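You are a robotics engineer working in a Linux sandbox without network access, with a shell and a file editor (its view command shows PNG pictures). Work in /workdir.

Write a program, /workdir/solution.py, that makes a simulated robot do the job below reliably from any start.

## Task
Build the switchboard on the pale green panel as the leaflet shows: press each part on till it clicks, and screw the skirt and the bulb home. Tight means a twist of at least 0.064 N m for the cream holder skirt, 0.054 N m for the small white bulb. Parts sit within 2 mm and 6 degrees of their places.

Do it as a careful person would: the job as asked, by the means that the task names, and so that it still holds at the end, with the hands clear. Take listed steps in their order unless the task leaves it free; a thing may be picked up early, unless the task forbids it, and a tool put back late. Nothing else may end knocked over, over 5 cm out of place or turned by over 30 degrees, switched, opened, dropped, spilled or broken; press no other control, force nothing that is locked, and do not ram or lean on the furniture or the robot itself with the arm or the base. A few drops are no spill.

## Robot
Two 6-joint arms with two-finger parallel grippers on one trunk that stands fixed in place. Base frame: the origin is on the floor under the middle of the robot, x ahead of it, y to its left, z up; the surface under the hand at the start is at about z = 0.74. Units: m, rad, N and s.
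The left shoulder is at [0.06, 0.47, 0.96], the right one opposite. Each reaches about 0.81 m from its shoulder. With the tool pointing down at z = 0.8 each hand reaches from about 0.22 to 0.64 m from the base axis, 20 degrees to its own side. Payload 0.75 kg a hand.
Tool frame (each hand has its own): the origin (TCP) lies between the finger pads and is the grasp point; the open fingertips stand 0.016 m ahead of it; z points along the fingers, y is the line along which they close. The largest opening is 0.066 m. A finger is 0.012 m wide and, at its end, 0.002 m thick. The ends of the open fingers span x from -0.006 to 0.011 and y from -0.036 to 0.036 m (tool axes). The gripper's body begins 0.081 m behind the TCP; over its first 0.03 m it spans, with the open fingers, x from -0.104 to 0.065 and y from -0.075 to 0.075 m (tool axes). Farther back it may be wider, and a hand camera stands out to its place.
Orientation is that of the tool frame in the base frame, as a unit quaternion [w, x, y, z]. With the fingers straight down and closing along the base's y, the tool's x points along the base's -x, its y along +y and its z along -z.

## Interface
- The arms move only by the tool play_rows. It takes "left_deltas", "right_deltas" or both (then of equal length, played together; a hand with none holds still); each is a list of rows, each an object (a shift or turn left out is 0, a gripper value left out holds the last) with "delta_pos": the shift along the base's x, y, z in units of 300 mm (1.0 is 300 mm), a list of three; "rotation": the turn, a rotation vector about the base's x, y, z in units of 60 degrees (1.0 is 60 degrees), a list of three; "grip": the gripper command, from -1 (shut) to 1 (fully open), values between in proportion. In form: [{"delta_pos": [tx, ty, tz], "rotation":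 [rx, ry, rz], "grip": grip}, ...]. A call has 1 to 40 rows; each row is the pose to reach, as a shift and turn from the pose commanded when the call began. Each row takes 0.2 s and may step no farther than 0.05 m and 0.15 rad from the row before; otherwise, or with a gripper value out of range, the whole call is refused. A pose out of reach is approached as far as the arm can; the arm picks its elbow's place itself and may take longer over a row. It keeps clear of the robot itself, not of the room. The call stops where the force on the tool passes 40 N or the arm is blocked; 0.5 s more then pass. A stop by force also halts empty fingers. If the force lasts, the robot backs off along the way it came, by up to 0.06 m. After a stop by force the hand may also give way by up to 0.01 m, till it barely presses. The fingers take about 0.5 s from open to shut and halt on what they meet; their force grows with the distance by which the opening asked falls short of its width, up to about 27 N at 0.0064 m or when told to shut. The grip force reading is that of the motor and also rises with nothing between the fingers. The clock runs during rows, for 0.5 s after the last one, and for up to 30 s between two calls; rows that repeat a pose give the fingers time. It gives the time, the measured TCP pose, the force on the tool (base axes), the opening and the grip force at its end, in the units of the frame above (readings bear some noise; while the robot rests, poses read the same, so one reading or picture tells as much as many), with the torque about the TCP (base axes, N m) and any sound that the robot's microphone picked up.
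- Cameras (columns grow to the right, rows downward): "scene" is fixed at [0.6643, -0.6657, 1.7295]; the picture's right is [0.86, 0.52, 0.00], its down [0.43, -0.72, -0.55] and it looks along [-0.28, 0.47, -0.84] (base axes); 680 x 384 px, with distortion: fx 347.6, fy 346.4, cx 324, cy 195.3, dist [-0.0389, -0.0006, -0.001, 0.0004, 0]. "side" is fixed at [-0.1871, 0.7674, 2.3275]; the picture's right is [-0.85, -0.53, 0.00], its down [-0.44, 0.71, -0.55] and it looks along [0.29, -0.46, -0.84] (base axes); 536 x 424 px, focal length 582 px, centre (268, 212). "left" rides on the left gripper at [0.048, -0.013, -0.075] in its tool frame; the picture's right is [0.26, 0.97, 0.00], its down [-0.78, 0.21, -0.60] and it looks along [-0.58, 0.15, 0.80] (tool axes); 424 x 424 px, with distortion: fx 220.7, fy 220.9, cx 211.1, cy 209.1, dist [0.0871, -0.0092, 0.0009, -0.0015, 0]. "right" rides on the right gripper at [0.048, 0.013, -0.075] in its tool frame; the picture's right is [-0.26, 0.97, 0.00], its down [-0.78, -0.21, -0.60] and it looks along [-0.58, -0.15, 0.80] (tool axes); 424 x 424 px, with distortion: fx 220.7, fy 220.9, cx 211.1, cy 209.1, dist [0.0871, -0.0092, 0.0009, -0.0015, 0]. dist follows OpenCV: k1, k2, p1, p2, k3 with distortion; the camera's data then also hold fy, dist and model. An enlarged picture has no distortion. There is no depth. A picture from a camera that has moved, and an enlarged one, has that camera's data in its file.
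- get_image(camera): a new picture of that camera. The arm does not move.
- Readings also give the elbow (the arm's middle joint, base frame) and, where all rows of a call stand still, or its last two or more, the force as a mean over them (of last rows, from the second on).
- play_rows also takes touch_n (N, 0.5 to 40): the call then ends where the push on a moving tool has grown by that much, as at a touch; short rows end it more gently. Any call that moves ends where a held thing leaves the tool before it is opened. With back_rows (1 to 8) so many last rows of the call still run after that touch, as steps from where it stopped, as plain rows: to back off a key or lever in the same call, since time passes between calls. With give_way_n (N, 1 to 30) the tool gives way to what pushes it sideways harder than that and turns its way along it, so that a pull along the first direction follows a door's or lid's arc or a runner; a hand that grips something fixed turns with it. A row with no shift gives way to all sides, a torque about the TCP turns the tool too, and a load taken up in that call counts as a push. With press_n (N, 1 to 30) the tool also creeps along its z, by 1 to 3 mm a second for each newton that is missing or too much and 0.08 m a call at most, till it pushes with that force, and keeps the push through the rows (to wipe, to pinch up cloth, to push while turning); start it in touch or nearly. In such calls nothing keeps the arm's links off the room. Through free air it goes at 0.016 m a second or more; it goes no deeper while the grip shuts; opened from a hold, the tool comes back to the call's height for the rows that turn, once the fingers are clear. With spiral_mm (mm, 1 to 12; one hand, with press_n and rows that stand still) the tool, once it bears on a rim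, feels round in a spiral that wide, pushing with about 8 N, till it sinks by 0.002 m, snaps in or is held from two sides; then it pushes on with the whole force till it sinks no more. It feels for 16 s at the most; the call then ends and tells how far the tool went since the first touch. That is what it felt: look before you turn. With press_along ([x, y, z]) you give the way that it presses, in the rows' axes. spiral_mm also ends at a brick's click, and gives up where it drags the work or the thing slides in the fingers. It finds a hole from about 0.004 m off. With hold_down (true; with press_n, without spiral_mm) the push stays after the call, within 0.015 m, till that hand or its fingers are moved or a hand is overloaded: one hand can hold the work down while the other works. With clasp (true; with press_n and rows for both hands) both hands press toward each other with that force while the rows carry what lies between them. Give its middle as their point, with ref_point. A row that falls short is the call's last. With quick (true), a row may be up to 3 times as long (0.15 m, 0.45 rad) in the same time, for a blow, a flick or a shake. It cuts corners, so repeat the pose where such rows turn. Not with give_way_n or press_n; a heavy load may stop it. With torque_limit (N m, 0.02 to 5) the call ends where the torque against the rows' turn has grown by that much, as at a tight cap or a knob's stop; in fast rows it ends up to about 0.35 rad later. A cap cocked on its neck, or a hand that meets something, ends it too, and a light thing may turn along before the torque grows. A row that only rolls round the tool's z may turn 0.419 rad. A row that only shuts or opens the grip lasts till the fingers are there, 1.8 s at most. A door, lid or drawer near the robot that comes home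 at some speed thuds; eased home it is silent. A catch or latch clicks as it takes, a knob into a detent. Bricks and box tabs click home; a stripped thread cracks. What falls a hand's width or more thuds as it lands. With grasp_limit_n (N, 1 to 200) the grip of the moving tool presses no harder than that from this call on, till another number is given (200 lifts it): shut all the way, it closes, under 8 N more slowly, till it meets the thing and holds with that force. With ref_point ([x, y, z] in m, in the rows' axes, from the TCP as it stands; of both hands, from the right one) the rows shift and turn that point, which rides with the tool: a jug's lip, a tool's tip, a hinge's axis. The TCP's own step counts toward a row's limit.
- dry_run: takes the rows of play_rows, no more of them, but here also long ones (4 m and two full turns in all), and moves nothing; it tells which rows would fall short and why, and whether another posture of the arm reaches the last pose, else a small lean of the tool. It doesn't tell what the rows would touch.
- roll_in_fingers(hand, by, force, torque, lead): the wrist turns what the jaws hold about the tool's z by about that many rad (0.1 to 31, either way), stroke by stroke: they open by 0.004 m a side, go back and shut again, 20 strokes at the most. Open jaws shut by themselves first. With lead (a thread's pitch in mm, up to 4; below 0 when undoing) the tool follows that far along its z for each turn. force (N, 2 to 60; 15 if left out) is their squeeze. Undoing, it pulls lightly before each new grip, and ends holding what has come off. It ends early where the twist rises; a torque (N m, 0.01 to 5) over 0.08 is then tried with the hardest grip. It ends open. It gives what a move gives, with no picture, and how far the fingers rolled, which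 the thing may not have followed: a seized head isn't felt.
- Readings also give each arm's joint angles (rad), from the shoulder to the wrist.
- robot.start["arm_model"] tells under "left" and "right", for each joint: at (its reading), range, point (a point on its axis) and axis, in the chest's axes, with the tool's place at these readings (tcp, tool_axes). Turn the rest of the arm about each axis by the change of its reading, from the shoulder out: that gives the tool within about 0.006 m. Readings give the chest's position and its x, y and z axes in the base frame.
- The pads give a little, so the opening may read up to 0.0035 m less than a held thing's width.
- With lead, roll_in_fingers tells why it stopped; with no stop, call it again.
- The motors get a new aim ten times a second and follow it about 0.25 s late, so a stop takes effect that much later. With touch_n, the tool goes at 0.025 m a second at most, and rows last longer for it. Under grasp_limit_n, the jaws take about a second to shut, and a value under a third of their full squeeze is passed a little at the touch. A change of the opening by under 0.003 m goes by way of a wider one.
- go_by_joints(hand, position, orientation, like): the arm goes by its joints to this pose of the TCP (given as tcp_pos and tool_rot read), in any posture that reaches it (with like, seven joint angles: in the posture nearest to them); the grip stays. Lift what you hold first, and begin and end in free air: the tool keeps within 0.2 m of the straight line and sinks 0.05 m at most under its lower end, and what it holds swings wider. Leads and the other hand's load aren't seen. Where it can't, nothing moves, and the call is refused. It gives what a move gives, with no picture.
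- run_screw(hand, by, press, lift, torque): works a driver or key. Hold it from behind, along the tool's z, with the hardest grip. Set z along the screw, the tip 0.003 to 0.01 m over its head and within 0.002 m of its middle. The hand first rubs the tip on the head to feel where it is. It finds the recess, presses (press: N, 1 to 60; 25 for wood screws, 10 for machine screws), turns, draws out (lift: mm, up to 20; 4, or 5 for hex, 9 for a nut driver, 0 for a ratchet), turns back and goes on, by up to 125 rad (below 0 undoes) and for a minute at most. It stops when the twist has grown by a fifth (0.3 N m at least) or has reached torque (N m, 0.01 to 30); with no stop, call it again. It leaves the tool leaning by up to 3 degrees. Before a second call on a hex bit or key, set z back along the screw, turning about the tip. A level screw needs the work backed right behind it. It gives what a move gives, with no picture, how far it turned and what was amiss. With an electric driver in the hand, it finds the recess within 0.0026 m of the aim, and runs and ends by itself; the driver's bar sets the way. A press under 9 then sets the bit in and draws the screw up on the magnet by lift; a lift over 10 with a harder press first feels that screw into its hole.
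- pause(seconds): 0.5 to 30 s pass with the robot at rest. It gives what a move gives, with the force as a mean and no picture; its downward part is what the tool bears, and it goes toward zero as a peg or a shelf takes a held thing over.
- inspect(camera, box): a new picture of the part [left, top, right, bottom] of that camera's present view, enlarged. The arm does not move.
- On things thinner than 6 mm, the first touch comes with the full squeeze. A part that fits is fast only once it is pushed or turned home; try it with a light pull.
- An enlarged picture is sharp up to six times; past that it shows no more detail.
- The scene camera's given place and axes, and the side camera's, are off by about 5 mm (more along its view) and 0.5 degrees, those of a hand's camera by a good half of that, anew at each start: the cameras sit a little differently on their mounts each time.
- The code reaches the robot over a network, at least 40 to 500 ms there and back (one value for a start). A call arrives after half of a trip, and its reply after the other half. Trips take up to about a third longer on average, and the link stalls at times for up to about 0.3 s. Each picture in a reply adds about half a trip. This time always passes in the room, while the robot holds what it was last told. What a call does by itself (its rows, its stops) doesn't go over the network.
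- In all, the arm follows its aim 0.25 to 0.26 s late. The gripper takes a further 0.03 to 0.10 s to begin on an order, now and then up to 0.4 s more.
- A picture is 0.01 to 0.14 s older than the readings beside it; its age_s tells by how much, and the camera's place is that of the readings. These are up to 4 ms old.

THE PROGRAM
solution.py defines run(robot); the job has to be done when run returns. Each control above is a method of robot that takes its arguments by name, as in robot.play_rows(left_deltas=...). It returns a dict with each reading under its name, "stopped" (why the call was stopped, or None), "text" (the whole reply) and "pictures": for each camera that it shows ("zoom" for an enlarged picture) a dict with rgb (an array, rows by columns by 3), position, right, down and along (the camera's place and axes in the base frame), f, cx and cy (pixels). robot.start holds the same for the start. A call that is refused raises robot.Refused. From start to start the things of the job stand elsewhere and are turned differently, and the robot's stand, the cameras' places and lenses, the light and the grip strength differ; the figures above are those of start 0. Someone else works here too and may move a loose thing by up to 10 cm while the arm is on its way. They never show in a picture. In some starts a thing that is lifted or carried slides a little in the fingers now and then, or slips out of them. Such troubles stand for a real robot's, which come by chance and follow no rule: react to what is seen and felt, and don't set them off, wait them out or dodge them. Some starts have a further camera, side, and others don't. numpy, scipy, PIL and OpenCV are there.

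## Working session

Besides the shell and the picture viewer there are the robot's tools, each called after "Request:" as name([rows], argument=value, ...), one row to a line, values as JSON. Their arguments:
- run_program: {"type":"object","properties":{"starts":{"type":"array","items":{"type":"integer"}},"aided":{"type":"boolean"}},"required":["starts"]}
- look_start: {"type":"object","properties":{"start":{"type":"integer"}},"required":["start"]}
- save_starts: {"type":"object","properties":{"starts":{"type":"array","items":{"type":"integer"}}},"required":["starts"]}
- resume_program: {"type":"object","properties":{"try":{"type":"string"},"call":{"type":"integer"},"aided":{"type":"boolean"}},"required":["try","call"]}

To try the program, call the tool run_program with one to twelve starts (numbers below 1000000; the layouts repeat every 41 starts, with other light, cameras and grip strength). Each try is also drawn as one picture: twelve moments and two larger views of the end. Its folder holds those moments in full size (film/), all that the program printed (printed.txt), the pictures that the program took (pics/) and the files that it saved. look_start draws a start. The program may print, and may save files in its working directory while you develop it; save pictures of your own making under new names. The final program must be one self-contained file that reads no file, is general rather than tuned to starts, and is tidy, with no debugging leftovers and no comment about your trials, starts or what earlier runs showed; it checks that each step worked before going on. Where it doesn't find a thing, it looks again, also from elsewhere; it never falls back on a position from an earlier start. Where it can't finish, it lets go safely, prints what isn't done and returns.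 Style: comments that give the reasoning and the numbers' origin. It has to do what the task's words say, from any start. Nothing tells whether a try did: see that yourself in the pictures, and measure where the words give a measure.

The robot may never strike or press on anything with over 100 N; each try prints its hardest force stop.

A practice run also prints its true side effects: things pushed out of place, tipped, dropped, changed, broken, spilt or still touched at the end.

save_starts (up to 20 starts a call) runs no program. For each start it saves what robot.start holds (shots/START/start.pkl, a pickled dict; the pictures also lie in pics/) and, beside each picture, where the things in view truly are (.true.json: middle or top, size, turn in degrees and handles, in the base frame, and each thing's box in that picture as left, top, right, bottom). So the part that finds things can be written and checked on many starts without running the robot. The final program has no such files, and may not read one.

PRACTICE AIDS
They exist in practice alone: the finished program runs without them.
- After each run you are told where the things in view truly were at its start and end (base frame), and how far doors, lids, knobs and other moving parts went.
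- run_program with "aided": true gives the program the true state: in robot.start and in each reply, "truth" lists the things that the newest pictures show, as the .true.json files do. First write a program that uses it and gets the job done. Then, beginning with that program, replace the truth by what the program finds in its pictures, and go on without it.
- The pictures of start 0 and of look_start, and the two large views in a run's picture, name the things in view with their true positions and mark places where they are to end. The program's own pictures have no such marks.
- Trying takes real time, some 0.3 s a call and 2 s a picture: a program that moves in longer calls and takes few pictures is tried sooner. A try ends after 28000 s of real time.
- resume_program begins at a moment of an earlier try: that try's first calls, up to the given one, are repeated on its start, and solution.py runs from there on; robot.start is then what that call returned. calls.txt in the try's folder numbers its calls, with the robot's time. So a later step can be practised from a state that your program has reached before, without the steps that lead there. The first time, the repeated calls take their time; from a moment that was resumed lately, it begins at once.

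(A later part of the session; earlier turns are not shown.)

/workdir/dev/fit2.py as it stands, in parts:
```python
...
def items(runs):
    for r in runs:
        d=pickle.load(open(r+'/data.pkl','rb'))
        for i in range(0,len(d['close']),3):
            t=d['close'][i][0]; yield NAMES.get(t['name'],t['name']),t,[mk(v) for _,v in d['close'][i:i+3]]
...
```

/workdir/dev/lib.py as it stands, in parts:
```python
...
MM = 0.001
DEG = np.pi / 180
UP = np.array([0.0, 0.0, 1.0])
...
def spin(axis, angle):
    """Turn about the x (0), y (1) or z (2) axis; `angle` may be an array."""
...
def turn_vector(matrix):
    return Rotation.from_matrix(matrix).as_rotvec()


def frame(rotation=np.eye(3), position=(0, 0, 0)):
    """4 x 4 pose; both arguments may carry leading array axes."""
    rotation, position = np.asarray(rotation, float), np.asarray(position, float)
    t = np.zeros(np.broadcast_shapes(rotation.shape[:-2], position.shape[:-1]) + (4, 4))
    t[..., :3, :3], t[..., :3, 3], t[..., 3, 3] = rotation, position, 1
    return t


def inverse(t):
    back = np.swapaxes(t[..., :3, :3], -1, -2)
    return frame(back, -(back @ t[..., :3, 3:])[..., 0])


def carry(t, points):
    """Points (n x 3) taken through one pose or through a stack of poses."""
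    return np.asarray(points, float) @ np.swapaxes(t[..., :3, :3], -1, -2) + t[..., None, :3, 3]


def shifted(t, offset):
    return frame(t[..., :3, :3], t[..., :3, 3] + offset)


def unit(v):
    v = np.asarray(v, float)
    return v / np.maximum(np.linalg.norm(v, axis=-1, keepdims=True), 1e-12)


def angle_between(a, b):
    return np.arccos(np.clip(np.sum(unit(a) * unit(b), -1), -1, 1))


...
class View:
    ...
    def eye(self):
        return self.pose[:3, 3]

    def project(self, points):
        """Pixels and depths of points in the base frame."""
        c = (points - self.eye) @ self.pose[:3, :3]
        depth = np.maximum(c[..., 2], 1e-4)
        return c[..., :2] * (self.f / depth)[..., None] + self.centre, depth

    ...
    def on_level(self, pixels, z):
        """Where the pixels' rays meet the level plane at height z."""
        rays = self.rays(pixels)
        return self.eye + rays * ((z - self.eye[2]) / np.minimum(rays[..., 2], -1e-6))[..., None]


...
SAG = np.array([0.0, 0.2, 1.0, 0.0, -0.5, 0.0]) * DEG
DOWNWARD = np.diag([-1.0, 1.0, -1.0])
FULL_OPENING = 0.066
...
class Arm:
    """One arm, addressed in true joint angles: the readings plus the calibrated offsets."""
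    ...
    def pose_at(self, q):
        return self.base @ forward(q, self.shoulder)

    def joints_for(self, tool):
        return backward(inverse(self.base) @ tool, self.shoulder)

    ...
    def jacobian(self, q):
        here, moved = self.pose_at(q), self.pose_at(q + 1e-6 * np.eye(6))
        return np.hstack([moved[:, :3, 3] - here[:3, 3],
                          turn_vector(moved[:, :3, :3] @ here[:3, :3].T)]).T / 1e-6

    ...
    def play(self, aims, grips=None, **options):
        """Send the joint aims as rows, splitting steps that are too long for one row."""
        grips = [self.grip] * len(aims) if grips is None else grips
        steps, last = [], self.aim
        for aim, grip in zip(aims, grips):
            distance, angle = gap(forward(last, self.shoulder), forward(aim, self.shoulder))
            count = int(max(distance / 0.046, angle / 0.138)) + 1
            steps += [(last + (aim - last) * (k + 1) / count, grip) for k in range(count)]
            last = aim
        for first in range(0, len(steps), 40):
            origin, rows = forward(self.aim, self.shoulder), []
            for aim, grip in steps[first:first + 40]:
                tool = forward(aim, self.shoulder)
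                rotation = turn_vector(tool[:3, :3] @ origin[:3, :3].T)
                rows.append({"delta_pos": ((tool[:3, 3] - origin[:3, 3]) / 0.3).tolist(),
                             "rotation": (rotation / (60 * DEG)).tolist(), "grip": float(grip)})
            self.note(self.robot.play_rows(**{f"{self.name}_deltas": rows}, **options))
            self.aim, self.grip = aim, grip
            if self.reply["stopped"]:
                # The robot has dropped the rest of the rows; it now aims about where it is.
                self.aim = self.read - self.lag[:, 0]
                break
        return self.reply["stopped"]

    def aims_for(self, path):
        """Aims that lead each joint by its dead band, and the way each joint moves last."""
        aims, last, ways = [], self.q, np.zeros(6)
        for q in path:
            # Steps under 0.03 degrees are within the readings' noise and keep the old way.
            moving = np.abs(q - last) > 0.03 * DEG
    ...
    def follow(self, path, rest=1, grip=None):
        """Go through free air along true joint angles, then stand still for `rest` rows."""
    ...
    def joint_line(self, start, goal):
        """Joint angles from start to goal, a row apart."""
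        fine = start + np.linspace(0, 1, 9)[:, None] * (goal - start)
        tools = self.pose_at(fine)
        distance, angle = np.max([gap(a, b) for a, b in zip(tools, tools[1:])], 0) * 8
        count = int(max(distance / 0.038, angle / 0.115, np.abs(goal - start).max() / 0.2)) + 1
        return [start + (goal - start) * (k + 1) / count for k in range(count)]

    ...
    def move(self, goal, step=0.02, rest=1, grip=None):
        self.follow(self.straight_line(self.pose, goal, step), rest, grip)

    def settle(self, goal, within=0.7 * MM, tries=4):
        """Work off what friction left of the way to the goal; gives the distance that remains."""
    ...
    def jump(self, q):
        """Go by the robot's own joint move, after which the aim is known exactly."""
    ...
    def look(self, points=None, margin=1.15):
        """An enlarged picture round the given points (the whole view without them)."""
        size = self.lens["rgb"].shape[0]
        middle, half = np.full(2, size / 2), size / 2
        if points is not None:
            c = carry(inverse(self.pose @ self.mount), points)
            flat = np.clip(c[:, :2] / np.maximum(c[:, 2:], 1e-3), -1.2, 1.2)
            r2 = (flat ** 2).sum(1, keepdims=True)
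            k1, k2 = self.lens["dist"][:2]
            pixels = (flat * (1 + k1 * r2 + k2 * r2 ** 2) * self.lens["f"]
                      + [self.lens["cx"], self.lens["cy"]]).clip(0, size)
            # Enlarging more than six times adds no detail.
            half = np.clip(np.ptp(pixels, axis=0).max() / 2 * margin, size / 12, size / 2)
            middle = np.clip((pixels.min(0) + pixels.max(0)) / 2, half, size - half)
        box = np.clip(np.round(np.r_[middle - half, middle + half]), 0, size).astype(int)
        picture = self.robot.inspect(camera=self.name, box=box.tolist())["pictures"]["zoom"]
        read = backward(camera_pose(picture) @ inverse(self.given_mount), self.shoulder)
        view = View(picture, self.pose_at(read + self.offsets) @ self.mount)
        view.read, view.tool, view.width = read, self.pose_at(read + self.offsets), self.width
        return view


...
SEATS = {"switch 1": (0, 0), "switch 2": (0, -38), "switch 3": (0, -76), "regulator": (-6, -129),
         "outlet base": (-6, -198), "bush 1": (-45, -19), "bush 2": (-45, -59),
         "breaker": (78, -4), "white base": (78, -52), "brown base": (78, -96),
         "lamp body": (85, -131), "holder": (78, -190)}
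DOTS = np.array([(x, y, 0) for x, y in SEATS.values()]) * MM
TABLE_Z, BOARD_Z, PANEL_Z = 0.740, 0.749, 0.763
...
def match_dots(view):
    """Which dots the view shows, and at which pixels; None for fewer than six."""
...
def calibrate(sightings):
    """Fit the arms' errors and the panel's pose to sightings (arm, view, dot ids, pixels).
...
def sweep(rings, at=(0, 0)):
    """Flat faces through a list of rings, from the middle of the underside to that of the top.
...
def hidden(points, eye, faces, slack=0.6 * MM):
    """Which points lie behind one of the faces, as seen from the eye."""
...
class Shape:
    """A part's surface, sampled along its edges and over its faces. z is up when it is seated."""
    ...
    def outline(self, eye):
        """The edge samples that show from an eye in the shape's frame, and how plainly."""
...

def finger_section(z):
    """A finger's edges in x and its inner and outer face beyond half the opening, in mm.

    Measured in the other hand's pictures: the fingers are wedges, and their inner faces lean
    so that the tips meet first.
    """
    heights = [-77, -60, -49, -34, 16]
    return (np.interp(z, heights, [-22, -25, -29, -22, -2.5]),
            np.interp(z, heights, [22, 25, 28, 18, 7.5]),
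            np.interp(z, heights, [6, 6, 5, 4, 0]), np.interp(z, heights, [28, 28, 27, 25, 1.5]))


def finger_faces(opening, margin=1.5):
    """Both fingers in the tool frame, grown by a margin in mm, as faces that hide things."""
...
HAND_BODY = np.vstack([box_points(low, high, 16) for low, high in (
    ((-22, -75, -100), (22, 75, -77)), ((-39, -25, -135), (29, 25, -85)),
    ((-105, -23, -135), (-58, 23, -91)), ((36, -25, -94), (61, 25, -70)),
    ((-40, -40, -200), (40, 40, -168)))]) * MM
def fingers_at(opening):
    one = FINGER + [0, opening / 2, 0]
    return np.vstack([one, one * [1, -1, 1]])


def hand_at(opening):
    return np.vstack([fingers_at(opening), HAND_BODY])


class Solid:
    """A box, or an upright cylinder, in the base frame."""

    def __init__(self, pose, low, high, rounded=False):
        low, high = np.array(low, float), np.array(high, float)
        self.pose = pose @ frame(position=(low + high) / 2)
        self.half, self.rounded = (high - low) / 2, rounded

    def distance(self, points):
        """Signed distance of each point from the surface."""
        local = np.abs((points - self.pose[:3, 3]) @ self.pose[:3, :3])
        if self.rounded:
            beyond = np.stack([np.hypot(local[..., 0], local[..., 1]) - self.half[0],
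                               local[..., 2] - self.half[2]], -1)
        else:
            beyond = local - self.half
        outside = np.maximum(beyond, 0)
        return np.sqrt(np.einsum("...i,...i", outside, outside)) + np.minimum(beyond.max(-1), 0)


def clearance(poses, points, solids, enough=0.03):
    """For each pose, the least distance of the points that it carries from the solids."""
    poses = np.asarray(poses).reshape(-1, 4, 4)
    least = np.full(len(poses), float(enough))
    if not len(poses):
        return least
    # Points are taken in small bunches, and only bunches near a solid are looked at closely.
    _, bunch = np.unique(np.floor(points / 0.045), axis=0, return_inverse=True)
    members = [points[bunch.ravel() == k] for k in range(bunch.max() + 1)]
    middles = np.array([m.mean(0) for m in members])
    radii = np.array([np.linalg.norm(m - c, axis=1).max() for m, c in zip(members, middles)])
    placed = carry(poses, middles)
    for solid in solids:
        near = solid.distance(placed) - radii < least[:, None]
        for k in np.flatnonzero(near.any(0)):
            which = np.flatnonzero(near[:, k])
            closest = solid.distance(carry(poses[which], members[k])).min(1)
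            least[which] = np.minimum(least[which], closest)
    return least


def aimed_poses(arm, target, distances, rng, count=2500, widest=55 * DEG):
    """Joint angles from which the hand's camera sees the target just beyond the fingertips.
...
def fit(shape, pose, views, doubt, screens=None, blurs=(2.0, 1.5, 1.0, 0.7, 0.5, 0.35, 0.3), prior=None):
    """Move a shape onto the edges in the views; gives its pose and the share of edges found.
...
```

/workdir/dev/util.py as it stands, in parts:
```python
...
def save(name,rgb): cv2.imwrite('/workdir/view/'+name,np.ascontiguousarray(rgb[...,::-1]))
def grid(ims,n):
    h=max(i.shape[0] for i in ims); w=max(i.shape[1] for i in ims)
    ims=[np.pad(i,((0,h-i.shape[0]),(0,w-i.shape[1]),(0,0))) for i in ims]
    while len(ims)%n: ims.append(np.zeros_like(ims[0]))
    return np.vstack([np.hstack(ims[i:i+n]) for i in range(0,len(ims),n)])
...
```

```bash
cd /workdir
cat > src/d_table.py <<'E'
# ---------------------------------------------------------------------------------------------
# The parts
# ---------------------------------------------------------------------------------------------

def screw(x, y, z, radius):
    return sweep(["brass", (radius, z + 0.3), (0, z + 0.5)], (x, y))


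def plate(colour, x, y, z, *half):
    return sweep([colour, (*half, z + 0.1), (*np.zeros(len(half)), z + 0.11)], (x, y))


class Kind:
    """A sort of part.

    `folds` tells how many turns about z leave it the same, `band` (half length, half width,
    from z, to z) where the fingers hold it, `blocks` what else takes up room, and `tilts` the
    angles by which it may lie tipped over sideways. All lengths in mm.
    """

    def __init__(self, sweeps, folds, band, blocks, tilts=(90,)):
        self.shape = Shape(*sweeps)
        self.turns = frame(spin(2, np.arange(folds) * 2 * np.pi / folds))
        self.band, self.blocks = np.array(band) * MM, np.array(blocks) * MM
        self.rests = [np.eye(3)] + [spin(0, tilt * DEG) for tilt in tilts]

    def solids(self, pose):
        return [Solid(pose, (-x, -y, low), (x, y, high), self.shape.rounded)
                for x, y, low, high in self.blocks]


def fuse_base(colour):
    return Kind([sweep([colour, (0, 0, 0), (24.9, 11.4, 0), (26.9, 13.4, 2), (26.9, 13.4, 19),
                        (22.9, 9.3, 19), (20.9, 7.3, 17), (20.9, 7.3, 8), (0, 0, 8)]),
                 screw(24.9, 0, 19, 1.8), screw(-24.9, 0, 19, 1.8)],
                2, (26.9, 13.4, 2, 19), [(26.9, 13.4, 0, 19)], (90, 180))


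def fuse_carrier(colour):
    return Kind([sweep([colour, (0, 0, 0), (18.6, 5, 0), (20.6, 7, 2), (20.6, 7, 11), (21.9, 11.4, 11.01),
                        (21.9, 11.4, 24), (19.9, 9.4, 26), (0, 0, 26)])],
                2, (21.9, 11.4, 11, 24), [(20.6, 7, 0, 11), (21.9, 11.4, 11, 26)], (90, 64, 180))


def part_kinds():
    """The parts' shapes, as fitted to close pictures of them. x runs along the long side."""
    sides = (1, -1)
    return {
        "breaker": Kind(
            [sweep(["black", (0, 0, 0), (27.8, 13.8, 0), (29.8, 15.8, 2), (29.8, 15.8, 25.4),
                    (28.3, 14.3, 26.8), (12.9, 12.9, 26.8), (12.9, 12.9, 33), (10.9, 10.9, 35),
                    (3.7, 7.9, 35), "red", (3.7, 7.9, 41.4), (2.7, 6.7, 43), (0, 0, 43)]),
             *(screw(22 * a, 7 * b, 26.8, 2.6) for a in sides for b in sides)],
            2, (29.8, 15.8, 2, 25), [(29.8, 15.8, 0, 27), (13, 13, 27, 43)]),
        "white base": fuse_base("white"), "brown base": fuse_base("brown"),
        "white carrier": fuse_carrier("white"), "brown carrier": fuse_carrier("brown"),
        "switch": Kind(
            [sweep(["cream", (0, 0, 0), (20.2, 10.1, 0), (21.8, 11.9, 1.8), (21.8, 11.9, 17.3),
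                    (20.2, 10.1, 19), (12.8, 6.9, 19), "blue", (12.8, 6.9, 22), (10.9, 4.9, 24), (0, 0, 24)])],
            2, (21.8, 11.9, 2, 17), [(21.8, 11.9, 0, 19), (13, 7, 19, 24)]),
        "bush": Kind(
            [sweep(["black", (0, 0), (5, 0), (7, 1.8), (7, 16), (6, 17), (3.5, 17), (3.5, 3), (0, 3)])],
            24, (6.8, 6.8, 2, 16), [(7, 7, 0, 17)], (90, 180)),
        "regulator": Kind(
            [sweep(["grey", (0, 0, 0), (20.8, 20.8, 0), (22.8, 22.8, 2), (22.8, 22.8, 22.2),
                    (21.6, 21.6, 23.6), (0, 0, 23.6)]),
             sweep(["steel", (3, 23.6), (3, 32), (1, 34), (0, 34)])],
            4, (22.8, 22.8, 2, 22), [(22.8, 22.8, 0, 24), (3, 3, 24, 34)]),
        "lamp body": Kind(
            [sweep(["black", (0, 0), (7, 0), (8.9, 1.8), (8.9, 16.3), (8.4, 17), (5.6, 17),
                    "steel", (5.6, 23), (3.7, 25), (0, 25)])],
            24, (8.9, 8.9, 2, 16.5), [(8.9, 8.9, 0, 17), (5.6, 5.6, 17, 25)]),
        "knob": Kind(
            [sweep(["black", (0, 10), (3.2, 10), (3.2, 2), (5.2, 0), (11.8, 0), (11.8, 14), (10.3, 16.6),
                    (7.5, 16.6), "steel", (0, 16.6)])],
            24, (12, 12, 0, 14), [(12.3, 12.3, 0, 16.6)], (90, 180)),
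        "lens": Kind(
            [sweep(["red", (0, 8), (5.8, 8), (5.8, 2), (7.8, 0), (9, 0), (9, 11), (8.3, 13.9),
                    (5, 16.3), (0, 17)])],
            24, (9, 9, 0, 13), [(9, 9, 0, 17)], (90, 120, 180)),
        "holder": Kind(
            [sweep(["white", (0, 0), (23, 0), (25, 2), (25, 14), (24, 15), (15, 15),
                    "brass", (15, 38), (13.5, 38), (13.5, 18), "black", (0, 18)])],
            24, (15, 15, 17, 38), [(25, 25, 0, 15), (15, 15, 15, 38)], (113, 180)),
        "outlet base": Kind(
            [sweep(["black", (0, 0, 0), (19.9, 19.9, 0), (21.8, 21.8, 1.9), (21.8, 21.8, 13),
                    (17.8, 17.8, 13), (17.8, 17.8, 18), (15.8, 15.8, 20), (0, 0, 20)]),
             *(plate("brass", 0, 9 * s, 20, 5, 3) for s in sides),
             *(screw(11 * s, 0, 20, 2.5) for s in sides)],
            2, (21.8, 21.8, 2, 13), [(21.8, 21.8, 0, 13), (17.8, 17.8, 13, 20)], (90, 180)),
        "skirt": Kind(
            [sweep(["cream", (16, 0), (20, 0), (21, 1), (21, 27), (20, 28), (16, 28), (16, 0)])],
            24, (21, 21, 2, 27), [(21.5, 21.5, 0, 28)]),
        "cover": Kind(
            [sweep(["white", (0, 0, 7), (18, 18, 7), (18, 18, 2), (20, 20, 0), (21.9, 21.9, 0),
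                    (21.9, 21.9, 10.4), (20.4, 20.4, 12), (0, 0, 12)]),
             *(plate("black", 0, 6.4 * s, 12, 4, 1) for s in sides),
             *(plate("black", 0, 9.4 * s, 12, 2.6) for s in sides)],
            2, (21.9, 21.9, 0, 10.5), [(21.9, 21.9, 0, 12)], (90, 180)),
        "bulb": Kind(
            [sweep(["steel", (0, 0), (8, 0), (10, 3), (10, 18), "white", (11, 19), (13, 26), (20, 41),
                    (22.5, 52.5), (20.8, 61), (16, 68.4), (8.6, 73.3), (0, 75)])],
            24, (22.5, 22.5, 48, 57), [(11, 11, 0, 26), (22.5, 22.5, 32, 75)], (77,)),
    }
E
cat > src/g_plan.py <<'E'
# ---------------------------------------------------------------------------------------------
# Planning grasps
# ---------------------------------------------------------------------------------------------

# The middle of the patch on which the fingertips bear (tool frame).
PINCH = np.array([2.5, 0, 11]) * MM
# How much wider than the part the fingers stand to take it, and to let it go in its seat.
TAKING_GAP, LEAVING_GAP = 11 * MM, 5 * MM
# What setting a part down and taking it again costs, in the units of rate_poses.
REGRASP = 7.0


class Grasps:
    """Ways to hold a kind of part: tool poses in its frame, with their widths and costs.

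    The part's own symmetry gives the rest of them, such as those with the hand turned round.
    """

    def __init__(self, kind):
        half_x, half_y, low, high = kind.band
        heights = np.linspace(low + 4.5 * MM, high - 3 * MM, 3 if high - low > 10 * MM else 2)
        faces = [(0, half_y, half_x), (np.pi / 2, half_x, half_y)][:2 if len(kind.turns) == 2 else 1]
        rows = []
        for (azimuth, half, length), lean, z in itertools.product(faces, np.arange(-180, 180, 7.5), heights):
            rotation = spin(2, azimuth) @ spin(1, lean * DEG) @ DOWNWARD
            for aside in (0,) if kind.shape.rounded else (0, -0.45 * length, 0.45 * length):
                point = spin(2, azimuth) @ [aside, 0, z]
                # A deep grip across the narrow side, over the middle, is the steadiest.
                cost = (z - heights[0]) / (12 * MM) + 2.5 * (aside != 0) + 0.8 * (half > length)
                rows.append((frame(rotation, point - rotation @ PINCH), 2 * half, cost))
        self.poses, self.widths, self.costs = map(np.array, zip(*rows))
        keep = self.widths + TAKING_GAP <= FULL_OPENING
        for width in np.unique(self.widths):
            which = self.widths == width
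            own = clearance(self.poses[which], hand_at(width + 4 * MM), kind.solids(np.eye(4)))
            keep[which] &= own > 0.8 * MM
        self.poses, self.widths, self.costs = self.poses[keep], self.widths[keep], self.costs[keep]


def way_out(tools):
    """The direction nearest to straight up along which open fingers leave what is between them."""
    closing = tools[..., :3, 1]
    return unit(UP - closing * closing[..., 2:])


def rate_poses(arm, tools, openings, solids):
    """What working at each of the tool poses costs; infinite where the arm or hand can't be."""
    costs = np.full(len(tools), np.inf)
    # Beyond 60 degrees of lean the hand meets the table, and so it does rolled by 40 degrees.
    ids = np.flatnonzero((tools[:, 2, 2] < -0.47) & (np.abs(tools[:, 2, 1]) < 0.64))
    q = arm.joints_for(tools[ids])
    room = np.minimum(arm.room(q), arm.room(arm.joints_for(shifted(tools[ids], 0.03 * UP))) + 0.02)
    fits = (room > 0.02) & (np.abs(q[:, 3]) < 1.9)
    ids, q, room = ids[fits], q[fits], room[fits]
    # Near a straight elbow or wrist the arm is less exact and reads more friction.
    costs[ids] = (3 * (1 + tools[ids, 2, 2]) + 12 * tools[ids, 2, 1] ** 2 + 0.4 * q[:, 3] ** 2
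                  + 8 * np.maximum(0.15 - room, 0) + 6 * np.maximum(0.55 - q[:, 4], 0)
                  + 4 * np.maximum(1.0 - q[:, 2], 0))
    body = clearance(tools[ids], HAND_BODY, solids, 16 * MM)
    costs[ids] += np.where(body > 4 * MM, 3 * (1 - body / (16 * MM)) ** 2, np.inf)
    ids = ids[np.isfinite(costs[ids])]
    for opening in np.unique(openings[ids]):
        which = ids[openings[ids] == opening]
        tips = clearance(tools[which], fingers_at(opening), solids, 5 * MM)
        costs[which] += np.where(tips > 0.8 * MM, 4 * (1 - tips / (5 * MM)) ** 2, np.inf)
    return costs


def rate_places(arm, kind, places, grasps, widths, extra, solids):
    """For each place of a part and each grasp: the least cost, and the part's pose that has it."""
    poses = places[:, None] @ kind.turns
    tools = poses[:, :, None] @ grasps
    openings = np.broadcast_to(widths + extra, tools.shape[:3]).ravel()
    costs = rate_poses(arm, tools.reshape(-1, 4, 4), openings, solids).reshape(tools.shape[:3])
    return costs.min(1), np.take_along_axis(poses, costs.argmin(1)[..., None, None], 1)
E
python3 - <<'E'
s=open('/workdir/src/e_room.py').read()
a=s.index('class Solid'); b=s.index('def clearance')
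solid=s[a:b]; s=s[:a]+s[b:]
s+='''

def fixtures(panel):
    """What stands fixed round the panel, measured on the pictures in its frame (mm)."""
    def solid(low, high, rounded=False):
        return Solid(panel, np.array(low) * MM, np.array(high) * MM, rounded)

    return {"table": solid((-900, -1200, -200), (900, 1200, -23)),
            "board": solid((-95, -524, -40), (195, 316, -14)),
            "panel": solid((-72, -243, -30), (131, 36, 0)),
            "rims": solid((-56, -225, 0), (113, 18, 4)),
            "nest 1": solid((16, 141, -20), (69, 167, -8)),
            "nest 2": solid((16, 208, -20), (69, 234, -8)),
            "cup": solid((123, -409, -20), (161, -371, 4.5), True)}


# The robot's stand and the arms' feet, grown by the room that the robot itself keeps from them.
STAND = [Solid(np.eye(4), (-0.4, -0.8, 0), (0.19, 0.8, 0.835)),
         Solid(np.eye(4), (-0.09, 0.32, 0), (0.21, 0.62, 0.86), True),
         Solid(np.eye(4), (-0.09, -0.62, 0), (0.21, -0.32, 0.86), True)]
'''
open('/workdir/src/e_room.py','w').write(s)
t=open('/workdir/src/d_shapes.py').read()
a=t.index('def finger_section')
open('/workdir/src/d_shapes.py','w').write(t[:a]+solid+t[a:])
s=open('/workdir/src/b_arm.py').read()
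s=s.replace('''                self.aim = self.read - self.lag[:, 0]
                break
        return self.reply["stopped"]
''','''                self.aim = self.read - self.lag[:, 0]
                self.lag_doubt[:, 0, 0] += (0.7 * DEG) ** 2
                return self.reply["stopped"]
            if "out of reach" in self.reply["text"]:
                # The rows fell short, so the robot's aim is no longer known: set it afresh.
                self.jump(self.q)
                return "out of reach"
        return None
''')
s=s.replace('''        view.read, view.tool, view.width = read, self.pose_at(read + self.offsets), self.width
''','''        view.read, view.tool, view.width = read, self.pose_at(read + self.offsets), self.width
        view.screens, view.doubt = carry_faces(view.tool, finger_faces(self.width)), 1.0 * MM
''')
s=s.replace('''DOWNWARD = np''','''# The servos' stiffness in N m a radian: pressing on the board showed about 290 for the shoulder,
# and the others stand to it as is usual for this kind of arm.
STIFFNESS = np.array([45, 290, 250, 11, 40, 11])
DOWNWARD = np''')
open('/workdir/src/b_arm.py','w').write(s)
s=open('/workdir/src/a_geometry.py').read()
s=s.replace('''def shifted(''','''def carry_faces(t, faces):
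    return carry(t, faces.reshape(-1, 3)).reshape(-1, 4, 3)


def shifted(''')
open('/workdir/src/a_geometry.py','w').write(s)
E
cat > dev/harness.py <<'E'
import pickle,time,os,sys
np.set_printoptions(precision=2,suppress=True,linewidth=200)
NAMES={'black circuit breaker':'breaker','white fuse base':'white base','brown fuse base':'brown base','white fuse carrier':'white carrier','brown fuse carrier':'brown carrier','cream light switch':'switch','rubber cable bush':'bush','pilot lamp body':'lamp body','red lamp lens':'lens','grey fan regulator':'regulator','black regulator knob':'knob','outlet contact base':'outlet base','white outlet cover':'cover'}
LOG=open('log.txt','w')
def log(*a): print(*a,file=LOG,flush=True)
def dbt(t,r): return np.diag(np.r_[np.ones(3)*t*MM,np.ones(3)*r*DEG])**2
def draw(shape,pose,v,name=None,S=424,im=None):
    if im is None: im=cv2.resize(v.rgb,(S,S),interpolation=cv2.INTER_AREA)
    pose=shifted(pose,getattr(v,'shift',0))
    ids,m=shape.outline(carry(inverse(pose),v.eye[None])[0]); p=carry(pose,shape.edge_points[ids]); k=~hidden(p,v.eye,v.screens)
    u=(v.project(p[k])[0]+.5)*im.shape[0]/424-.5
    for a,w in zip(u,m[k]): cv2.circle(im,tuple(np.round(a.clip(-999,999)*16).astype(int)),12,(255,0,255) if w>.5 else (0,255,255),-1,cv2.LINE_AA,4)
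    if name: cv2.imwrite('ov_'+name+'.png',im[...,::-1])
    return im
def extra(reply):
    return [l for l in reply['text'].split('\n') if not l.startswith(('left_','right_','chest','time')) and 'joints allow' not in l]
def setup(robot,hands=('right','left')):
    rng=np.random.default_rng(1)
    A={h:Arm(robot,h) for h in('left','right')}
    park={h:a.joints_for(frame(spin(2,a.side*.3)@DOWNWARD,[.30,a.side*.55,1.0])) for h,a in A.items()}
    for h,a in A.items(): a.jump(park[h])
    r=A[hands[0]]; O=None
    for y in (0,-.12,.12):
        C=np.array([.44,y,PANEL_Z]); q,T,s=aimed_poses(r,C,(.3,.36),rng); k=(np.abs(q-r.q).sum(1)*.2+s[:,2]).argmin()
        r.follow(r.joint_line(r.q,q[k])); v=r.look(C+np.array([[a*.12,b*.2,0] for a in(-1,1) for b in(-1,1)]),1); m=match_dots(v)
        if m: O=(v.on_level(m[1],PANEL_Z)-DOTS[m[0]]).mean(0); break
    C=O+[.02,-.1,0]; corners=C+np.array([[a*.085,b*.125,0] for a in(-1,1) for b in(-1,1)]); S=[]
    for h in hands:
        a=A[h]; q,T,s=aimed_poses(a,C,(.21,.36),rng,6000); q=q[(T[:,2,3]>.88)&(T[:,0,3]<C[0]+.06)&(T[:,1,3]*a.side>-.28)]
        pick=[0]
        for i in range(11): pick.append(np.linalg.norm((q[:,None]-q[pick])*[3,3,2,1.5,1.5,.5],axis=2).min(1).argmax())
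        q=q[pick]; q=q[np.argsort(q[:,5])]
        if abs(q[0,5]-a.q[5])>abs(q[-1,5]-a.q[5]): q=q[::-1]
        for g in q:
            a.follow(a.joint_line(a.q,g),rest=2); v=a.look(corners,1.0); m=match_dots(v)
            if m: S.append((a,v,*m))
        a.follow(a.joint_line(a.q,park[h]))
    P,e=calibrate(S); print('cal',len(S),P[:3,3]*1e3,turn_vector(P[:3,:3])/DEG,e*1e3)
    return A,park,P,rng,S
def dump(A,**k):
    pickle.dump(({h:{n:x for n,x in a.__dict__.items() if n not in('robot','reply')} for h,a in A.items()},k),open('state.pkl','wb'))
def restore(robot,path):
    d,k=pickle.load(open(path,'rb')); A={}
    for h,x in d.items(): a=A[h]=Arm.__new__(Arm); a.__dict__.update(x); a.robot=robot
    return A,k
E
cat > dev/m_ins.py <<'E'
def grip_for(w): return float(np.clip(2*w/FULL_OPENING-1,-1,1))
def up(a,h=.06):
    q=a.q.copy(); q[1]-=h/np.hypot(*(a.pose[:2,3]-a.shoulder[:2])); return q
def go(a,T,grip=None):
    g=a.joints_for(T); h=g.copy(); h[1]-=.08; u=up(a,.04); a.follow(a.joint_line(a.q,u)+a.joint_line(u,h)+a.joint_line(h,g),grip=grip)
def inhand(a,K,held,name):
    v=a.look(carry(a.pose@held,K.shape.corners),1.35); v.doubt=.3*MM
    R=v.tool[:3,:3]; D=np.zeros((6,6)); D[:3,:3]=R@np.diag([2,.7,2])**2@R.T*MM**2; D[3:,3:]=R@np.diag([2,6,2])**2@R.T*DEG**2
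    p,sh=fit(K.shape,v.tool@held,[v],D,blurs=(2,2,1.5,1,.7,.5,.35,.3,.2)); draw(K.shape,p,v,name); new=inverse(v.tool)@shifted(p,v.shift)
    log(name,'share %.2f'%sh,(carry(new,K.shape.middle[None])-carry(held,K.shape.middle[None]))*1e3,turn_vector(new[:3,:3]@held[:3,:3].T)/DEG,'w %.1f'%(a.width*1e3),a.squeeze); return new
def run(robot):
    A,park,P,rng,S=setup(robot,('left',)); a=A['left']; KINDS=part_kinds(); things=[]
    pickle.dump((P,[v.__dict__ for _,v,_,_ in S]),open('cal.pkl','wb'))
    for t in robot.start['truth']:
        K=KINDS[NAMES[t['name']]]; R=spin(2,(t['yaw']+90)*DEG); things.append([NAMES[t['name']],K,frame(R,t['centre']-R@K.shape.middle)])
    for n,(i,seat,z0) in enumerate(((6,'switch 1',0),(1,'white base',0),(2,'white base',8),(8,'bush 1',0))):
        name,K,pose=things[i]; G=Grasps(K); seat=P@frame(position=np.r_[SEATS[seat],z0]*MM)
        solids=list(fixtures(P).values())+STAND+[s for j,t in enumerate(things) if j!=i for s in t[1].solids(t[2])]
        t0=time.time(); c0,p0=rate_places(a,K,pose[None],G.poses,G.widths,TAKING_GAP,solids); c1,p1=rate_places(a,K,seat[None],G.poses,G.widths,LEAVING_GAP,solids)
        g=(c0[0]+c1[0]+G.costs).argmin(); pose,seat,gp,w=p0[0,g],p1[0,g],G.poses[g],G.widths[g]
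        log('====',name,len(G.poses),c0[0,g],c1[0,g],G.costs[g],'lean',angle_between(gp[:3,2],-UP)/DEG,np.sign(gp[2,0]),'pinch',carry(gp,PINCH[None])*1e3,'w',w,time.time()-t0)
        go(a,shifted(pose@gp,.04*UP),grip_for(w+TAKING_GAP)); v=a.look(carry(pose,K.shape.corners),1.5); v.doubt=.2*MM
        new,sh=fit(K.shape,pose,[v],np.diag(np.r_[4*MM,4*MM,1.5*MM,np.array([1,1,5])*DEG])**2,blurs=(3,3,2,2,1.5,1,.7,.5,.35,.3)); draw(K.shape,new,v,'%d_a'%n); log('hover',sh,(new-pose)[:3,3]*1e3,a.width); pose=new
        T=pose@gp; a.move(shifted(T,.02*UP)); a.move(T,step=.008); log('at',(a.pose-T)[:3,3]*1e3); a.settle(T); log('at',(a.pose-T)[:3,3]*1e3,a.force)
        a.play([a.aim]*2,[-1,-1]); held=inverse(a.pose)@pose; log('closed',a.width,a.squeeze,a.force,extra(a.reply))
        a.move(shifted(a.pose,.04*UP)); held=inhand(a,K,held,'%d_b'%n)
        T=seat@inverse(held); go(a,shifted(T,.04*UP)); held=inhand(a,K,held,'%d_c'%n); T=seat@inverse(held)
        H=shifted(T,(.008+(.007 if z0 else 0))*UP); a.move(H,step=.01); a.settle(H); held=inhand(a,K,held,'%d_d'%n); T=seat@inverse(held)
        def state(tag):
            d=inverse(seat)@a.pose@held; log(tag,d[:3,3]*1e3,turn_vector(d[:3,:3])/DEG,a.force,'%.1f'%(a.width*1e3),extra(a.reply))
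        state('hover')
        for z in np.arange(6+(7 if z0 else 0),-.1,-2): a.follow([a.joints_for(shifted(T,z*MM*UP))],rest=0); state('z%d'%z)
        q=a.joints_for(T); J=a.jacobian(q); base=a.aim.copy()
        for F in range(3,34,3):
            aim=base+J[:3].T@(-F*UP)/STIFFNESS; st=a.play([aim]); state('F%d'%F)
            if st or extra(a.reply): break
        a.play([base]); state('relax'); held=inhand(a,K,held,'%d_e'%n); state('seen')
        a.play([a.aim],[grip_for(w+LEAVING_GAP)]); log('open',a.width); a.move(shifted(a.pose,.04*UP),step=.01)
        v=a.look(carry(seat,K.shape.corners),1.8); new,sh=fit(K.shape,seat,[v],dbt(2,3)); draw(K.shape,new,v,'%d_f'%n); d=inverse(seat)@new; log('after',sh,d[:3,3]*1e3,turn_vector(d[:3,:3])/DEG); things[i][2]=seat
E
cat > build.py <<'E'
import glob,sys
src=''.join(open(f).read().rstrip('\n')+'\n\n\n' for f in sorted(glob.glob('/workdir/src/*.py'))).rstrip('\n')+'\n'
open('/workdir/dev/lib.py','w').write(src)
if len(sys.argv)>1: src+='\n\n'+open('/workdir/dev/harness.py').read()+''.join('\n\n'+open(f).read() for f in sys.argv[1:])
open('/workdir/solution.py','w').write(src); compile(src,'solution.py','exec')
E
python3 build.py dev/m_ins.py && cd dev && python3 -c "
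from lib import *
import time
t=time.time(); K=part_kinds(); print(time.time()-t)
for n,k in K.items(): print(n,len(Grasps(k).poses),end='; ')
print(time.time()-t)"
```

```text
0.5679440498352051
breaker 432; white base 864; brown base 864; white carrier 864; brown carrier 864; switch 864; bush 144; regulator 432; lamp body 144; knob 144; lens 144; holder 58; outlet base 864; skirt 144; cover 864; bulb 96; 0.9405837059020996
```

Request:
run_program(starts=[0], aided=true)

```text
start 0: the program crashed; ended at 129 s after 69 calls; force stops 1, the hardest at 40 N; side effects: none; picture: runs/012_start0/film.png
truly, at the start (base frame, m): black circuit breaker middle [0.453, 0.325, 0.761], turned 171.0 degrees; white fuse base middle [0.517, 0.093, 0.758], turned 111.0 degrees; white fuse carrier middle [0.558, 0.234, 0.762], turned 137.0 degrees; brown fuse base middle [0.626, 0.149, 0.755], turned 118.0 degrees; brown fuse carrier middle [0.521, 0.173, 0.762], turned 170.0 degrees; cream light switch middle [0.618, -0.129, 0.758], turned 110.0 degrees; cream light switch middle [0.323, 0.069, 0.761], turned -112.0 degrees; cream light switch middle [0.43, 0.037, 0.761], turned 161.0 degrees; rubber cable bush middle [0.292, 0.309, 0.748], turned 177.0 degrees; rubber cable bush middle [0.385, 0.263, 0.748], turned 73.0 degrees; pilot lamp body middle [0.637, 0.074, 0.752], turned -161.0 degrees; red lamp lens middle [0.42, 0.266, 0.748], turned -18.0 degrees; grey fan regulator middle [0.301, -0.304, 0.763], turned -82.0 degrees; black regulator knob middle [0.497, -0.379, 0.757], turned -52.0 degrees; outlet contact base middle [0.369, -0.514, 0.759], turned -109.0 degrees; white outlet cover middle [0.498, -0.55, 0.755], turned -111.0 degrees
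truly, at the end (base frame, m): black circuit breaker middle [0.453, 0.325, 0.761], turned 171.0 degrees; white fuse base middle [0.515, 0.094, 0.758], turned 111.0 degrees; white fuse carrier middle [0.556, 0.236, 0.762], turned 137.0 degrees; brown fuse base middle [0.626, 0.15, 0.754], turned 116.0 degrees; brown fuse carrier middle [0.519, 0.174, 0.762], turned 170.0 degrees; cream light switch middle [0.617, -0.128, 0.758], turned 109.0 degrees; cream light switch middle [0.408, -0.069, 0.775], turned 91.0 degrees; cream light switch middle [0.428, 0.038, 0.761], turned 161.0 degrees; rubber cable bush middle [0.292, 0.309, 0.748], turned 177.0 degrees; rubber cable bush middle [0.385, 0.263, 0.748], turned 73.0 degrees; pilot lamp body middle [0.637, 0.074, 0.752], turned -161.0 degrees; red lamp lens middle [0.42, 0.266, 0.748], turned -18.0 degrees; grey fan regulator middle [0.3, -0.303, 0.763], turned -83.0 degrees; black regulator knob middle [0.496, -0.378, 0.757], turned -52.0 degrees; outlet contact base middle [0.368, -0.513, 0.759], turned -109.0 degrees; white outlet cover middle [0.497, -0.549, 0.755], turned -111.0 degrees
cal 12 [404.58 -68.7  763.  ] [0.   0.   0.09] 0.2610282953069463
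Traceback (most recent call last):
  File "solution.py", line 1052, in run
    go(a,shifted(pose@gp,.04*UP),grip_for(w+TAKING_GAP)); v=a.look(carry(pose,K.shape.corners),1.5); v.doubt=.2*MM
    ~~^^^^^^^^^^^^^^^^^^^^^^^^^^^^^^^^^^^^^^^^^^^^^^^^^^
  File "solution.py", line 1035, in go
    g=a.joints_for(T); h=g.copy(); h[1]-=.08; u=up(a,.04); a.follow(a.joint_line(a.q,u)+a.joint_line(u,h)+a.joint_line(h,g),grip=grip)
                                                           ~~~~~~~~^^^^^^^^^^^^^^^^^^^^^^^^^^^^^^^^^^^^^^^^^^^^^^^^^^^^^^^^^^^^^^^^^^^
  File "solution.py", line 282, in follow
    raise Halted(stopped)
<run_path>.Halted: out of reach
```

```bash
cd /workdir/runs/012_start0 && cut -c1-250 log.txt; tail -4 calls.txt; cat > /workdir/dev/ov.py <<'E'
import sys; sys.path.insert(0,'/workdir/dev')
from util import *
d=sys.argv[1]; pat=sys.argv[2] if len(sys.argv)>2 else '*'; S=int(sys.argv[3]) if len(sys.argv)>3 else 280; n=int(sys.argv[4]) if len(sys.argv)>4 else 6
fs=sorted(f for p in pat.split(',') for f in glob.glob('/workdir/runs/%s/ov_%s.png'%(d,p))); ims=[]
for f in fs:
    im=cv2.resize(cv2.imread(f)[...,::-1],(S,S),interpolation=cv2.INTER_AREA).copy(); cv2.putText(im,f.split('ov_')[-1][:-4],(3,14),0,.45,(255,255,0),1,cv2.LINE_AA); ims.append(im)
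save('a.png',grid(ims,min(n,len(ims)))); print(len(fs))
E
python3 /workdir/dev/ov.py 012_start0 '*' 400 3
```

```text
==== switch 864 0.4587113188051657 1.0176823606385579 1.4250000000000003 lean 29.99999999999999 -1.0 pinch [[ 0.  0. 14.]] w 0.0436 0.06666231155395508
hover 0.7418489438402575 [-6.16  0.8  -0.01] 0.055
at [ 0.94 -2.31  0.73]
at [-0.35  1.01 -1.82] [-3.7  7.4  2.1]
closed 0.0428 27.5 [-8.8 20.2  4.6] []
0_b share 0.54 [[-1.39  2.07 -0.31]] [0.29 0.1  0.4 ] w 42.8 26.8
0_c share 0.49 [[ 0.51  0.14 -0.41]] [-0.1   0.87  0.69] w 42.8 26.6
0_d share 0.69 [[-0.29  0.04  0.25]] [-0.04 -0.61 -0.57] w 42.8 26.8
hover [-0.45  0.83  7.85] [ 0.68 -0.1   0.99] [ 4.2 -3.5 -2.6] 42.8 []
z6 [0.6  0.15 7.48] [ 0.07 -0.07 -0.08] [-14.5  18.8   4. ] 42.8 []
z4 [0.73 0.27 5.3 ] [ 0.08 -0.03 -0.24] [-8.1 12.6  5.2] 42.8 []
z2 [-0.8   1.64  3.76] [0.33 0.3  0.1 ] [-3.6  5.5  5.5] 42.8 []
z0 [0.43 0.24 0.11] [ 0.09 -0.12  0.06] [ 7.7 -9.1  5.5] 42.8 ['heard: snap']
F3 [0.33 0.15 0.02] [ 0.09 -0.12  0.06] [ 2.5 -6.5  6.4] 42.8 []
F6 [ 0.44 -0.12 -0.  ] [-0.18 -0.06  0.17] [ 2.8 -6.5  8.5] 42.8 []
F9 [ 0.59 -0.62 -0.12] [-0.53  0.16 -0.01] [-6.   2.7  9.5] 42.8 []
F12 [ 0.45 -0.76 -0.34] [-0.78  0.64 -0.2 ] [  7.1 -14.8  11. ] 42.9 []
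F15 [ 0.63 -0.98 -0.35] [-0.99  0.84 -0.31] [ 14.7 -25.   12.5] 42.9 []
F18 [ 0.62 -1.17 -0.46] [-1.16  1.04 -0.42] [  8.6 -19.9  14.1] 42.8 []
F21 [ 0.69 -1.48 -0.58] [-1.52  1.37 -0.4 ] [  8.9 -19.3  16.4] 42.8 []
F24 [ 1.28 -1.75  0.22] [-1.78  1.52 -0.6 ] [-13.5  14.7  -1.7] 42.8 ['stops so far: 1, the hardest at 40 N', 'stopped in row 1 (left hand): the force on the tool passed its limit at 40 N (the readings are from after the stop); the commanded pose is 
relax [ 1.02 -0.92 -0.68] [-0.24  0.41 -0.72] [-4.6  3.4  7.7] 42.8 ['stops so far: 1, the hardest at 40 N']
0_e share 0.67 [[-1.79 -0.08 -0.07]] [ 0.45 -3.66 -0.75] w 42.8 27.1
seen [1.28 1.35 0.31] [ 3.43 -0.35 -0.34] [-4.6  3.4  7.7] 42.8 ['stops so far: 1, the hardest at 40 N']
open 0.0492
after 0.7584802745865329 [ 1.84 -1.76 -0.  ] [ 0.01 -0.27  0.21]
==== white base 864 inf inf 0.0 lean 180.0 -1.0 pinch [[0.  0.  6.5]] w 0.0268 0.033034324645996094
66 123.8 s play_rows
67 124.0 s inspect
68 127.7 s play_rows
69 128.7 s go_by_joints
6
```

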